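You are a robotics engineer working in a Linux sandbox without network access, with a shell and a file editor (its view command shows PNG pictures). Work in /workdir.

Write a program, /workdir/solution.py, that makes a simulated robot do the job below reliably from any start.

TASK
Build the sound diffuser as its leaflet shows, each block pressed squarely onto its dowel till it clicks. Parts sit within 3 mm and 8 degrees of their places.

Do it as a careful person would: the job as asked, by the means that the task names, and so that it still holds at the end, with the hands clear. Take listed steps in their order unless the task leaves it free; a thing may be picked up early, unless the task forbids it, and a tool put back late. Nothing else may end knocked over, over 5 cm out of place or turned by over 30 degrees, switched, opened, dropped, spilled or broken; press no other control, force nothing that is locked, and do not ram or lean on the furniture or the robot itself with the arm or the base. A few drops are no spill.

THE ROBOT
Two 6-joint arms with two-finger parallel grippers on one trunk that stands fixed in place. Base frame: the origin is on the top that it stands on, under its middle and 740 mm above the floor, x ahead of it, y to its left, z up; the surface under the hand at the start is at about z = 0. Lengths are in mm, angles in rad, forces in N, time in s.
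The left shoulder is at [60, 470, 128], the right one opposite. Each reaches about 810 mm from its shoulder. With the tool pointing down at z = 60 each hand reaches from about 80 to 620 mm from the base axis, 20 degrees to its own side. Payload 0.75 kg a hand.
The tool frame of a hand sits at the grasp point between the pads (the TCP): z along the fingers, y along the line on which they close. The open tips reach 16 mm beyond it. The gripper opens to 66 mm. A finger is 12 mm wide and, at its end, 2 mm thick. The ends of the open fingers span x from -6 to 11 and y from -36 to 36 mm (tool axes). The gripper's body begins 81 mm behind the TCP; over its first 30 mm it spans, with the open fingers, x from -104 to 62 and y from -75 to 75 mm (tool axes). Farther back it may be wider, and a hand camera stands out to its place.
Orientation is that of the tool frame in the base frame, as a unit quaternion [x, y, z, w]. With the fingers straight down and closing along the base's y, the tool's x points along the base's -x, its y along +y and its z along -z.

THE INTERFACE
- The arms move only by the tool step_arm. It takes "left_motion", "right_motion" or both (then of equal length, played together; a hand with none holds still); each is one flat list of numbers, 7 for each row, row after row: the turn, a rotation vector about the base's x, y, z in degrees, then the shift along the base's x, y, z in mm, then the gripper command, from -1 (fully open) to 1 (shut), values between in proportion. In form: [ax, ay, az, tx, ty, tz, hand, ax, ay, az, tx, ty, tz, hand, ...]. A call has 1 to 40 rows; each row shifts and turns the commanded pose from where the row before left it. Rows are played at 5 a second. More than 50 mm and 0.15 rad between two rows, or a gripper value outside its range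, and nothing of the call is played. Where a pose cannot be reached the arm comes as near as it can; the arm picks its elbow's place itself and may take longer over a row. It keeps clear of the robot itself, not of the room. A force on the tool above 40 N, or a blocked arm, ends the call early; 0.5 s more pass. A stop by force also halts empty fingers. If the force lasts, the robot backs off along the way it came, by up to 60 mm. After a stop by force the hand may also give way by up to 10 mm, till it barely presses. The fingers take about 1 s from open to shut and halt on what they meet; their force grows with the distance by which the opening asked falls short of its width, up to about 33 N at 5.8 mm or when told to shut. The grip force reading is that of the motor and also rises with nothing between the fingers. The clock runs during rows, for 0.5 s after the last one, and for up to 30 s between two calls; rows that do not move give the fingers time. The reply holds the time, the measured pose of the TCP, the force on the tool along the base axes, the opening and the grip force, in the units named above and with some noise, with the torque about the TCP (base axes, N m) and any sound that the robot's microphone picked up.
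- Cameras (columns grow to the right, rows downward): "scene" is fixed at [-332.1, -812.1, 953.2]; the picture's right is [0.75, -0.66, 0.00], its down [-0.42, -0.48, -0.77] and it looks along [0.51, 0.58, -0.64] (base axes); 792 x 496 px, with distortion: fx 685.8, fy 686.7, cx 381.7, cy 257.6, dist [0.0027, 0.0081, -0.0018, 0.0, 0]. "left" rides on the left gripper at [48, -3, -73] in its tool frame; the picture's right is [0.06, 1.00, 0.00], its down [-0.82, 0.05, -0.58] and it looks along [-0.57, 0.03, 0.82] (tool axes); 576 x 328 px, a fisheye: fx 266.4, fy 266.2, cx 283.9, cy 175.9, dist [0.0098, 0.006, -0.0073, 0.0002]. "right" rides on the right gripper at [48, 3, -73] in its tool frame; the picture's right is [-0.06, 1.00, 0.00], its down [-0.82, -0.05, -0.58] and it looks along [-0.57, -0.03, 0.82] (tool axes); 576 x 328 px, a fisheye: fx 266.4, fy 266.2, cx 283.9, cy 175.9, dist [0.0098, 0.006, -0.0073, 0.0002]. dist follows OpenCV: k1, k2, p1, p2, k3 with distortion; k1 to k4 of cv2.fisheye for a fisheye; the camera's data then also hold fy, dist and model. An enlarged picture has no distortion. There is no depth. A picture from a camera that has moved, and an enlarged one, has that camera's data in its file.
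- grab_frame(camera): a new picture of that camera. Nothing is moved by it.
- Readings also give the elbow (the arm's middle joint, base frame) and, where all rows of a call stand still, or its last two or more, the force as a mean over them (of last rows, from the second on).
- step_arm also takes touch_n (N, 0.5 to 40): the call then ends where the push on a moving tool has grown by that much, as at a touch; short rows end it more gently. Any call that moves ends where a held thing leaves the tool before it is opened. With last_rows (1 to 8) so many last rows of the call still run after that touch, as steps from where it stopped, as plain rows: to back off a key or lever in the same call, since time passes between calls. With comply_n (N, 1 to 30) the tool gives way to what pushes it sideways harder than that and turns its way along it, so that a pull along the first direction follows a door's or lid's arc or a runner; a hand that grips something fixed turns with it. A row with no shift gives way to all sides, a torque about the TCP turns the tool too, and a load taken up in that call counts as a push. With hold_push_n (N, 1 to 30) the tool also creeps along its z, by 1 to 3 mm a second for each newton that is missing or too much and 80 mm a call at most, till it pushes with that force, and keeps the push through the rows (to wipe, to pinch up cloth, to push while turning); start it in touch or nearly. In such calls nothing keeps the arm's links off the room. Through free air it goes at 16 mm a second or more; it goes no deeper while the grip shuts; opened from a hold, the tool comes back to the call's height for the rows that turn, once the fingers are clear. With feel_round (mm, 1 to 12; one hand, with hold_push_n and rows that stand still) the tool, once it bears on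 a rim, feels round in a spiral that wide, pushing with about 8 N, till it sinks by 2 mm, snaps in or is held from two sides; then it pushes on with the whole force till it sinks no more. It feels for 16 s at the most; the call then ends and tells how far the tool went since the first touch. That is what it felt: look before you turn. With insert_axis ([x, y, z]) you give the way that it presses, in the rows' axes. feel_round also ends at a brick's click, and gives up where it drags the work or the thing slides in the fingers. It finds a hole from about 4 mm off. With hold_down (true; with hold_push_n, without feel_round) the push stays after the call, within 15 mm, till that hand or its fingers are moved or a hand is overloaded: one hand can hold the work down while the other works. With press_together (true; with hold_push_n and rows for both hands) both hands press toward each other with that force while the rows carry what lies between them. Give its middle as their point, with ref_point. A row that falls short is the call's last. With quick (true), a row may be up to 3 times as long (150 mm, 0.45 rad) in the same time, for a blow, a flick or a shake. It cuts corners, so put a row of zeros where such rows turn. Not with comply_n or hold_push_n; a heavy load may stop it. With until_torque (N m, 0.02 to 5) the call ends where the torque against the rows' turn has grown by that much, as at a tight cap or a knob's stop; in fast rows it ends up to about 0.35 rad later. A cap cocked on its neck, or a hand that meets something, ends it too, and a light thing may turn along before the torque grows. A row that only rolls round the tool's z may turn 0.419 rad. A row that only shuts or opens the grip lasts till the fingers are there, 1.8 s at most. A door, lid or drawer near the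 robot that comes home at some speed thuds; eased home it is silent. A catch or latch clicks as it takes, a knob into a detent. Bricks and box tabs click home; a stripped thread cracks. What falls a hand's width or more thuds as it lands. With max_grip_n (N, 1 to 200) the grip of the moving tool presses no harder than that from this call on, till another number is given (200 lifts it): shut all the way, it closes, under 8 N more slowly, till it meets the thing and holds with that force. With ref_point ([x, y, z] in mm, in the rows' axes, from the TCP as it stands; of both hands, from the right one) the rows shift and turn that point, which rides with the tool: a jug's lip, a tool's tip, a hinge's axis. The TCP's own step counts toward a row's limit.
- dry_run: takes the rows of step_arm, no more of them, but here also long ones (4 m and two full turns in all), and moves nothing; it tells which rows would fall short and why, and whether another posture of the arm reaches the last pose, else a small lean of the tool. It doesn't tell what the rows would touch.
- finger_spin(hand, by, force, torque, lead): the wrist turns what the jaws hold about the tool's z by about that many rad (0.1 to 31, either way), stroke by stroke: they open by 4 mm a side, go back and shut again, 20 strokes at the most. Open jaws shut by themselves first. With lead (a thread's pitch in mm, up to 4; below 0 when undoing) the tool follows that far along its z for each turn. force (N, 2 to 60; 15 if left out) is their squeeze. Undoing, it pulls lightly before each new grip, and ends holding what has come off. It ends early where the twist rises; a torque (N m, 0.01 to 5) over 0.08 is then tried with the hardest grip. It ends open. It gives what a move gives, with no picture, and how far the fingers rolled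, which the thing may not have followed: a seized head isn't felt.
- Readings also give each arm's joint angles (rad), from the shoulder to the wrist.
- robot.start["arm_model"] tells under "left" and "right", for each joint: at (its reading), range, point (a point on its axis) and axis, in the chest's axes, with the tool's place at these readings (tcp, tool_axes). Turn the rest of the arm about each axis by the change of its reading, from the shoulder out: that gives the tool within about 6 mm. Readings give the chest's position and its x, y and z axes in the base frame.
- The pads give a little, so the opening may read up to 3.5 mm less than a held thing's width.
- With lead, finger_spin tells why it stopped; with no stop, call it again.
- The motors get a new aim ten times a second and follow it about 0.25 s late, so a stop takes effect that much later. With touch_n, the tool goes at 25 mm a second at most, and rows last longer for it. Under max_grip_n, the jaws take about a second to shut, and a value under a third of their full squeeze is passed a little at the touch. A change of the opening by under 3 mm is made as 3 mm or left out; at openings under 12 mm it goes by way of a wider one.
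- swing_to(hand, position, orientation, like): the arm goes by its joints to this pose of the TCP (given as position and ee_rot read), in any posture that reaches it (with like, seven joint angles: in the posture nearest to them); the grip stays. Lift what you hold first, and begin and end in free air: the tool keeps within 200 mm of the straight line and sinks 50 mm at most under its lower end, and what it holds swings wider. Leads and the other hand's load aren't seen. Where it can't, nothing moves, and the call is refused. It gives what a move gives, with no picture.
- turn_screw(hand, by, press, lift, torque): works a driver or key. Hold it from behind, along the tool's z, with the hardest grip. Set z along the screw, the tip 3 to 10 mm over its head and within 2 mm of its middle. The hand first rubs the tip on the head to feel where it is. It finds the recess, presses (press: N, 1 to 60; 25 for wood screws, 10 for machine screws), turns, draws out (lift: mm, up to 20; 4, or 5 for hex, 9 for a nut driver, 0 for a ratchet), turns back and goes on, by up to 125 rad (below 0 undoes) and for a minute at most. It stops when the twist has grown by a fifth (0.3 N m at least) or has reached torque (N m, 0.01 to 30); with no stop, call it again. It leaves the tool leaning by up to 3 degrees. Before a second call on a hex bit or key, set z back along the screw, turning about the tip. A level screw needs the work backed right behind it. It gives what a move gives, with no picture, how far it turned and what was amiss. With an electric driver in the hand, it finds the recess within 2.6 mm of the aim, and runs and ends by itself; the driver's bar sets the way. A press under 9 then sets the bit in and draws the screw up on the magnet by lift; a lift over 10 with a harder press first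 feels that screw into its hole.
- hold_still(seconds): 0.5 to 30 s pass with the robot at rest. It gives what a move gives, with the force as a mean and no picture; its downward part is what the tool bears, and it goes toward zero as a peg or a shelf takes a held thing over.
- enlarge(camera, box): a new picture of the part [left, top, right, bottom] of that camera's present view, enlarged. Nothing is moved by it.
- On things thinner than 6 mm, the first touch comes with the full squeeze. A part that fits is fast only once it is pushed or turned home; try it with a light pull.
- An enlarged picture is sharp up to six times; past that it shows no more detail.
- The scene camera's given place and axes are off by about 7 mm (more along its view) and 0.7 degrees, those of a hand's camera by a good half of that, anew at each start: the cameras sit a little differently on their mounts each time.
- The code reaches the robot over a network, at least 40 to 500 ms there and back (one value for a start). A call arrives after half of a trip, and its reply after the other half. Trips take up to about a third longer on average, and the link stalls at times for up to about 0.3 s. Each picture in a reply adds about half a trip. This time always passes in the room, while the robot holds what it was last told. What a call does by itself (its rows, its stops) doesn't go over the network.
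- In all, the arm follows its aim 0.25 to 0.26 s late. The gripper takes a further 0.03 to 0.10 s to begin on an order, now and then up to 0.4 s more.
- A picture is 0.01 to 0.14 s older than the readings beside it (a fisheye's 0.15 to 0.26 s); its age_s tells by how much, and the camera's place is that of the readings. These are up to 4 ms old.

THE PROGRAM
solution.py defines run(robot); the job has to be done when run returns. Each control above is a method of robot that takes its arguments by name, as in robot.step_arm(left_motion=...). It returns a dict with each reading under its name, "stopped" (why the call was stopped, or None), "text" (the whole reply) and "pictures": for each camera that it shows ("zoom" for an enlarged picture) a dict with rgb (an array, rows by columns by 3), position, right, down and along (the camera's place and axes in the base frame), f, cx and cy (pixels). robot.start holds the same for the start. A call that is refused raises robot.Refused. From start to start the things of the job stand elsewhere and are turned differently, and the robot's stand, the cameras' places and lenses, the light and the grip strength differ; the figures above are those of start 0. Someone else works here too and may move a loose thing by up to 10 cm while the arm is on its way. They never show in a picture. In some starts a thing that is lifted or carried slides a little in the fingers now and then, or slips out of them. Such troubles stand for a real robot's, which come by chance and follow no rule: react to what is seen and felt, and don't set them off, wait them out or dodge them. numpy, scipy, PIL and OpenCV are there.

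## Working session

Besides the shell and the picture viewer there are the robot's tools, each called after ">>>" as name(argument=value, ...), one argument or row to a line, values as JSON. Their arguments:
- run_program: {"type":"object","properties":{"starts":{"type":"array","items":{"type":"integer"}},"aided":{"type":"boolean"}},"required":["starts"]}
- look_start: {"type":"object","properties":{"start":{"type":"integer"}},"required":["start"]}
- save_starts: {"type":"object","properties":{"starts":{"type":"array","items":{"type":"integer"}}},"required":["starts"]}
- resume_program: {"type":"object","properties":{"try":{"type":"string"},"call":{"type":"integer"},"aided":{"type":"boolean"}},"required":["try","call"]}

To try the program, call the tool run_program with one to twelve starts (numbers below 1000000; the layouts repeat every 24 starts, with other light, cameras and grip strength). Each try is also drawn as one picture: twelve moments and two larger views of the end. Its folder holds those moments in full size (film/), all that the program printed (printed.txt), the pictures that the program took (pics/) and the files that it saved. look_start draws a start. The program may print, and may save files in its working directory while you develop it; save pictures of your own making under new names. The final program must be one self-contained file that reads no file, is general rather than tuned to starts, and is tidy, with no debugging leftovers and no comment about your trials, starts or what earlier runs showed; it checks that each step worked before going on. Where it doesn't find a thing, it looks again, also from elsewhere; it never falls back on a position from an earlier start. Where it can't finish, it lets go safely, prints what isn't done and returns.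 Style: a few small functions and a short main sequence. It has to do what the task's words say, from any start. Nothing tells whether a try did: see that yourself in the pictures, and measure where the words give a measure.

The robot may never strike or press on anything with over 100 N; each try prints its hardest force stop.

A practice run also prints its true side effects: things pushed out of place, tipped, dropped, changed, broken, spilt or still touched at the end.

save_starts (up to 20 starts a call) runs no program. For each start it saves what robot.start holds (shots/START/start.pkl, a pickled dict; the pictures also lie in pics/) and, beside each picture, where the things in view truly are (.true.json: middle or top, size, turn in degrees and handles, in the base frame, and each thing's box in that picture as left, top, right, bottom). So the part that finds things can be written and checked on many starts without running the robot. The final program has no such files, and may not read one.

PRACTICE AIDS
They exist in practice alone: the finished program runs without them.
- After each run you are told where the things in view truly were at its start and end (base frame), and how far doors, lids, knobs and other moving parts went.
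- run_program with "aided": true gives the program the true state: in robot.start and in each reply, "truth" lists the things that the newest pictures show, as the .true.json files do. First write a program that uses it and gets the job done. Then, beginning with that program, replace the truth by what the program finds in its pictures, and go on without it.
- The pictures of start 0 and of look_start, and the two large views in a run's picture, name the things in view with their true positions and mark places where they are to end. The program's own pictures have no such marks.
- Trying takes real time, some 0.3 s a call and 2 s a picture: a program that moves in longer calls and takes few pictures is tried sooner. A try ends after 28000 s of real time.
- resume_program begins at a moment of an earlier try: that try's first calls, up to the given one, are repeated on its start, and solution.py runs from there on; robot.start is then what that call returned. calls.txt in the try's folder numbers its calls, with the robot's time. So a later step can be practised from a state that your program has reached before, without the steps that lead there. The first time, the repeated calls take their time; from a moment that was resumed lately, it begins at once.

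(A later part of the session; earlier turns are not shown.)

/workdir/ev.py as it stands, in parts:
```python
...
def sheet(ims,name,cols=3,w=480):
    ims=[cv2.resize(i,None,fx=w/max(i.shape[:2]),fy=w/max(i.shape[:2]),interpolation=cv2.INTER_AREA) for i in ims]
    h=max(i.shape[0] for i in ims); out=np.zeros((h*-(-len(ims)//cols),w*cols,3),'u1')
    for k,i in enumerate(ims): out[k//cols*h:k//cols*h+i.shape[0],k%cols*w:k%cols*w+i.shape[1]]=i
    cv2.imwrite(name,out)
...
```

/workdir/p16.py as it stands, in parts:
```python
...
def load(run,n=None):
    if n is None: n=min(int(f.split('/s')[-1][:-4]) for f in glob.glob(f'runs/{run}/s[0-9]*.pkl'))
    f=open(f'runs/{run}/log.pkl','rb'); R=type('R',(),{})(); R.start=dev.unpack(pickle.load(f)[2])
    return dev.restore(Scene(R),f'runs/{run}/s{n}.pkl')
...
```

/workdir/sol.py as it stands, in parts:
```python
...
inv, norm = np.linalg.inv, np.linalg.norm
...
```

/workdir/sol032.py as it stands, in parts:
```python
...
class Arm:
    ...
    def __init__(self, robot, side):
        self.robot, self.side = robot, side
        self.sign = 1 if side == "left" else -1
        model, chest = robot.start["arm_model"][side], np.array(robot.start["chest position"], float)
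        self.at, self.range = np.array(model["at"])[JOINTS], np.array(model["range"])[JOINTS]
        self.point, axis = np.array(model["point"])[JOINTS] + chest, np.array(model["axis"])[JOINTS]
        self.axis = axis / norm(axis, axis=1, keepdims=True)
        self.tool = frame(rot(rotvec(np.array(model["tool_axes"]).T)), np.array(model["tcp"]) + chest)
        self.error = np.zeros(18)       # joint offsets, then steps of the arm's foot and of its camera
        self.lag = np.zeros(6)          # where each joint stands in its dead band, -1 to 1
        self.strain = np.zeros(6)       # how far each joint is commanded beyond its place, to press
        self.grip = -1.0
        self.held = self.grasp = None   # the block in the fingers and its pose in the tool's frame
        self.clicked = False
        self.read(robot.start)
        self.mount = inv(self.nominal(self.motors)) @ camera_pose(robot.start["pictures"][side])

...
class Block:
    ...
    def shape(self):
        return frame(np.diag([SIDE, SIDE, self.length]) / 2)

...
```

View /workdir/runs/032_start72/film.png

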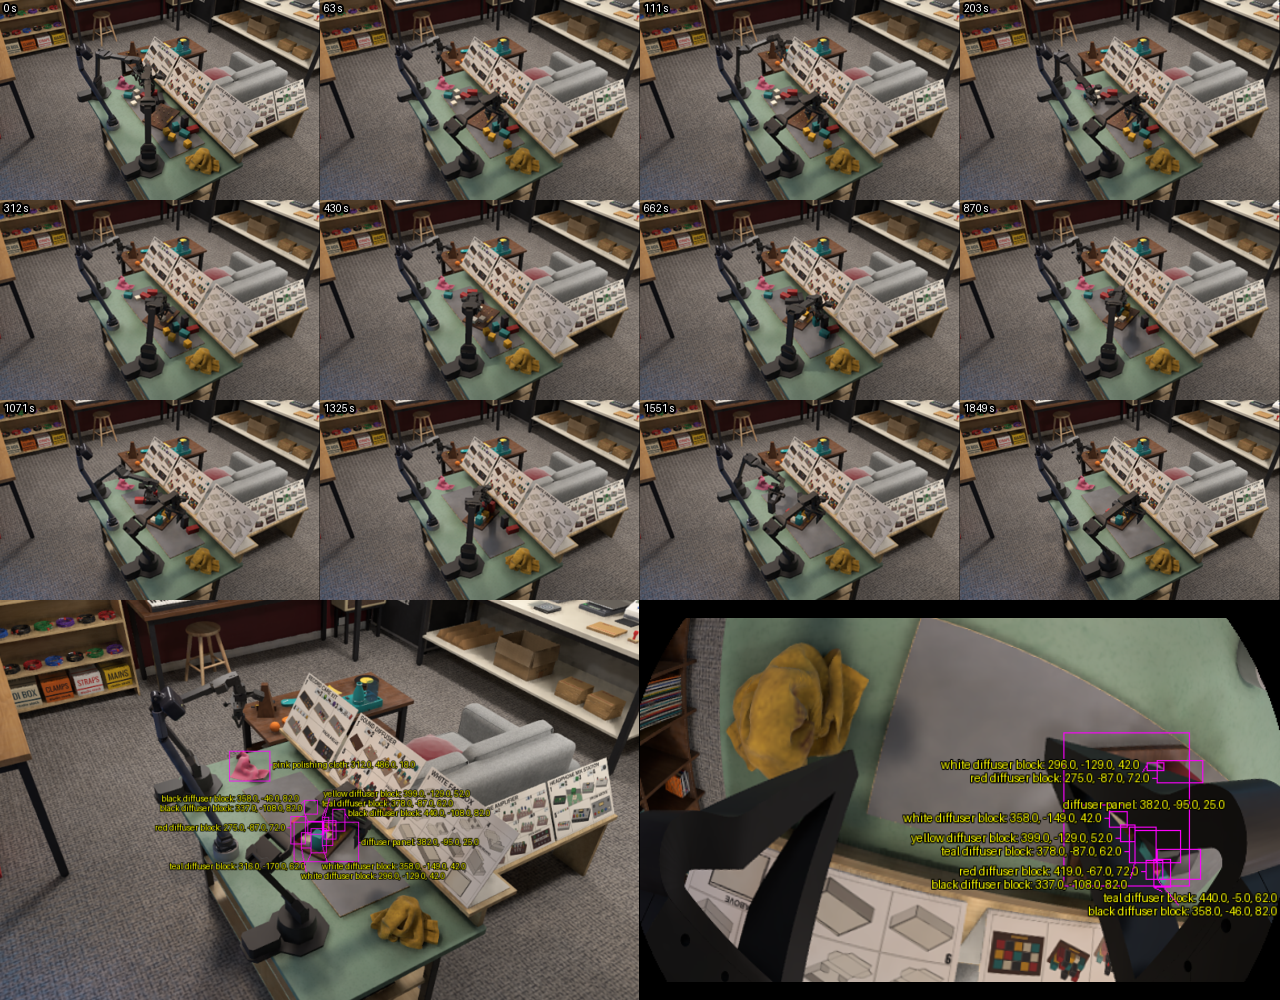

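```bash
cd /workdir; cat > /tmp/d.py <<'E'
import sys,glob,os,json; sys.path.insert(0,'/workdir')
import cv2,numpy as np
from ev import sheet
ims=[]
for r,p in ((72,(317,-67,77)),(81,(356,-21,97))):
    F=sorted(glob.glob(f'runs/032_start{r}/pics/*_zoom.png'),key=lambda f:int(os.path.basename(f).split('_')[0])); got=[]
    for f in F[::-1]:
        c=json.load(open(f[:-3]+'json')); d=np.array(p)-c['position']; l=np.array([c['right'],c['down'],c['along']])@d
        u=c['f']*l[:2]/l[2]+(c['cx'],c['cy']); im=cv2.imread(f)
        if l[2]>0 and (u>60).all() and (u<np.array(im.shape[1::-1])-60).all() and c['f']<700:
            cv2.circle(im,tuple(int(x) for x in u),14,(255,0,255),2); cv2.putText(im,f'{r} {os.path.basename(f)}',(4,22),0,.7,(0,255,255),2); got.append(im)
        if len(got)==3: break
    ims+=got
sheet(ims,'/tmp/h.png',3,400)
E
python3 /tmp/d.py
```

```text
(no output)
```

View /tmp/h.png

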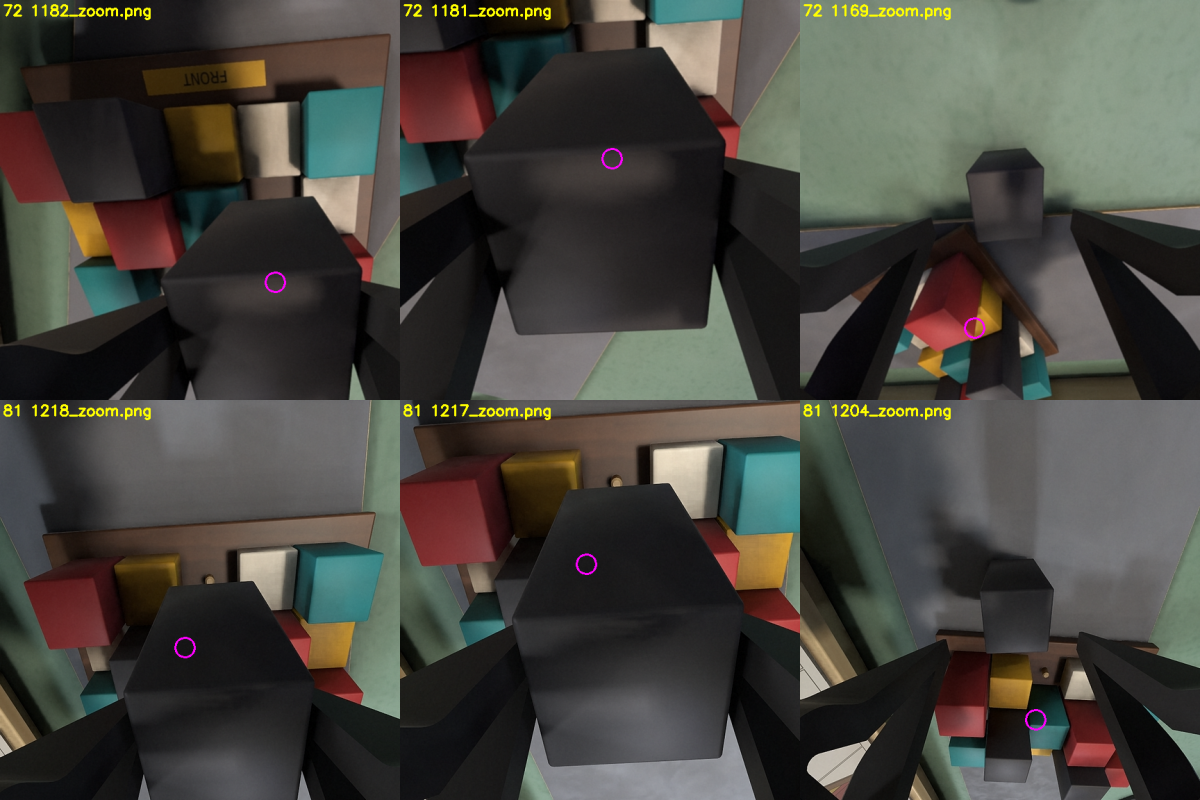

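```bash
cd /workdir; cat > /tmp/m.py <<'E'
import numpy as np
D='''72 382 -95 27|r419 -67 72 116;k337 -108 82 116;w399 -26 42 26;t440 -5 62 -155;w358 -149 42 -64;k440 -108 82 -154;t316 -170 62 -64;r275 -87 72 26;y461 -46 52 26;t378 -87 62 -64;w296 -129 42 -153;y399 -129 52 -154;k358 -46 82 -63;r481 -88 72 25
74 374 -81 -90|r336 -173 72 1;y336 -81 52 90;k428 -81 82 0;w382 11 42 0;t382 -81 62 178;w336 -35 42 0;k336 -127 82 180;t336 11 62 -89;r428 11 72 -90;y382 -173 52 -91;t428 -173 62 0;w428 -127 42 90;y428 -35 52 0;k382 -35 82 -179;r382 -127 72 -179
76 419 95 92|r369 2 72 -177;y409 187 51 2;k457 143 81 -177;w415 3 41 93;t412 95 61 92;w364 139 42 -178;k366 94 82 -177;t363 185 62 -88;r455 189 71 -178;y367 48 52 -88;t461 5 61 -88;w459 51 41 -177;y458 97 51 3;k414 49 81 -88;r411 141 71 2
77 412 -62 -175|r317 -32 72 5;y409 -24 52 -85;k363 -28 82 -85;w504 -62 42 -86;t500 -16 62 -86;w371 -120 42 -174;k459 -66 82 -176;t413 -70 62 5;r508 -108 72 -174;y321 -78 52 95;t325 -123 62 -85;w455 -20 42 5;y462 -112 52 5;k417 -116 82 6;r367 -74 72 -85
79 397 10 -180|r351 2 72 -90;y305 2 52 -179;k351 48 82 -179;w443 49 42 -179;t305 -44 62 -90;w489 3 42 91;k397 -44 82 1;t489 49 62 0;r305 48 72 90;y397 48 52 -180;t397 2 62 -180;w351 -44 42 -180;y443 -43 52 91;k443 3 82 -91;r489 -43 72 -90
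80 365 -109 -177|r459 -159 72 3;y273 -122 52 -177;k317 -73 82 2;w409 -69 42 3;t455 -67 62 -88;w321 -165 42 -87;k411 -115 82 2;t365 -117 62 93;r319 -119 72 3;y413 -161 52 -178;t275 -168 62 -87;w457 -113 42 -87;y363 -71 52 93;k367 -163 82 93;r271 -76 72 3
81 357 -13 173|r271 36 72 -97;y396 -73 52 -98;k316 30 82 172;w408 19 42 -98;t453 13 62 -98;w305 -61 42 -7;k350 -67 82 -97;t259 -55 62 -8;r310 -15 72 173;y265 -9 52 83;w447 -33 42 172;y362 24 52 -99;k402 -27 82 171;r441 -79 72 173
82 361 66 12|r260 101 72 -78;y369 29 52 101;k350 119 82 -78;w269 56 42 12;t279 10 62 11;w395 128 42 100;k314 65 82 12;t359 74 62 102;r405 83 72 102;y305 110 52 -78;t440 138 62 101;w324 20 42 11;y450 93 52 -169;k414 38 82 -79;r459 48 72 -168
62 376 27 -89|r429 120 72 91;y338 27 52 -89;k384 73 82 1;w338 73 42 -89;t384 27 62 -179;w431 -18 42 91;k430 28 82 0;t431 -64 62 -179;r339 -65 72 -179;y385 -65 52 -89;t337 119 62 -179;w383 119 42 1;y430 74 52 1;k339 -19 82 -89;r385 -19 72 0
63 433 -100 92|r424 -55 72 -88;y422 -9 52 -178;k470 -53 82 -88;w473 -145 42 -178;t474 -191 62 92;w428 -193 42 -178;k427 -147 82 -89;t376 -10 62 -88;r382 -194 72 -88;y381 -148 52 -178;t425 -101 62 -178;w378 -56 42 -179;y471 -99 52 92;k379 -102 82 -178;r468 -7 72 -179'''
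P='rykwtwktrytwykr'; G=np.array([[(i-2)*46,(1-j)*46+8] for j in range(3) for i in range(5)]); H=dict(w=42,y=52,t=62,r=72,k=82)
for l in D.splitlines():
    h,b=l.split('|'); n,x,y,a=map(float,h.split()); c,s=np.cos(np.radians(a)),np.sin(np.radians(a)); E=[];A=[];ok=set()
    for e in b.split(';'):
        X,Y,Z,W=map(float,e[1:].split()); u=np.array([c*(X-x)+s*(Y-y),-s*(X-x)+c*(Y-y)]); d=np.linalg.norm(G-u,axis=1); i=d.argmin()
        if P[i]==e[0]: ok.add(i)
        E.append(np.hypot(d[i],Z-H[e[0]])); A.append(abs((W-a+45)%90-45))
    print(int(n),'right colour',len(ok),'of',len(E),'max off %.1f mm, %.0f deg'%(max(E),max(A)))
E
python3 /tmp/m.py; cmp solution.py runs/032_start72/solution.py && cmp solution.py sol.py && echo same; grep -n "#" solution.py | grep -v -- "-----" | cut -c1-140
```

```text
72 right colour 14 of 14 max off 1.7 mm, 2 deg
74 right colour 15 of 15 max off 0.0 mm, 2 deg
76 right colour 15 of 15 max off 2.0 mm, 1 deg
77 right colour 15 of 15 max off 0.8 mm, 1 deg
79 right colour 15 of 15 max off 1.0 mm, 1 deg
80 right colour 15 of 15 max off 1.1 mm, 1 deg
81 right colour 14 of 14 max off 1.4 mm, 2 deg
82 right colour 15 of 15 max off 1.3 mm, 2 deg
62 right colour 15 of 15 max off 1.0 mm, 1 deg
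63 right colour 15 of 15 max off 0.9 mm, 1 deg
same
16:# The leaflet: its view from above, with the FRONT label below the last row, and its steps.
21:# The panel's frame lies on the tip of its middle dowel, with y toward the back.
106:# Slices of a finger: z from, z to, x from, x to, thickness.
129:PLAY = np.array([4.8, 10.5, 3.5, 1.3, 2.5, 2.5]) * 1e-3     # half the dead band of each joint, rad
130:SAG = np.array([0, 0.055, 0.01, 0.17, 0.17, 0]) * 1e-3      # rad for each mm of the hand's lever
131:STIFFNESS = np.array([60, 265, 227, 12, 40, 12]) * 1e3      # N mm for each rad
146:        self.error = np.zeros(18)       # joint offsets, then steps of the arm's foot and of its camera
147:        self.lag = np.zeros(6)          # where each joint stands in its dead band, -1 to 1
148:        self.strain = np.zeros(6)       # how far each joint is commanded beyond its place, to press
150:        self.held = self.grasp = None   # the block in the fingers and its pose in the tool's frame
392:        self.offsets = np.arange(-reach, reach + 0.01, 0.25)        # mm at the point's distance
570:# In logarithms of the pixel values: (red - green, green - blue), their widths, and the range of lightness.
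574:# How well a block has to fit the pictures to be beyond doubt. A shadow can pass for a black one.
581:    pose: np.ndarray            # at its middle, with z along its length and away from its hole
582:    sure: bool = False          # whether a picture has shown which end has the hole
583:    urgent: bool = False        # whether the growing diffuser is going to hem it in
636:    view.hand = view.hand[2 * len(FINGER):]         # the camera looks between the fingers
761:SHELF = 85.0                        # the height of the underside of the leaflets' shelf
762:SWEET = rot(Y * -8 * DEG) @ Z       # the direction, in tool axes, in which the camera sees past the fingers
763:# The directions in which the left hand may go round things.
786:        self.done = []              # the dowels whose blocks have been pressed home
787:        self.silent = []            # those of them at which no click was heard
788:        self.setbacks = 0           # how often the present block has given trouble
789:        self.failures = []          # the arms and tool poses with which it did
790:        self.stale = True           # whether the table has to be looked over before the next move
1009:# Places for the left hand's camera, and what it faces from each.
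1158:# Where there is no room to take a block squarely, the fingers right it as they shut. These are the degrees by
1159:# which the hand may lean, with the mm by which it then keeps aside and back, and those by which it may be twisted.
1336:    tool: np.ndarray            # where the hand takes the block or lets it go
1337:    hover: np.ndarray           # from there to where it is clear
1340:    margin: float = 10.0        # by how much the fingers pass the block and all else
1487:            scene.blocks.append(Block(block.colour, place))     # stands for the unknown thing till the next look
```

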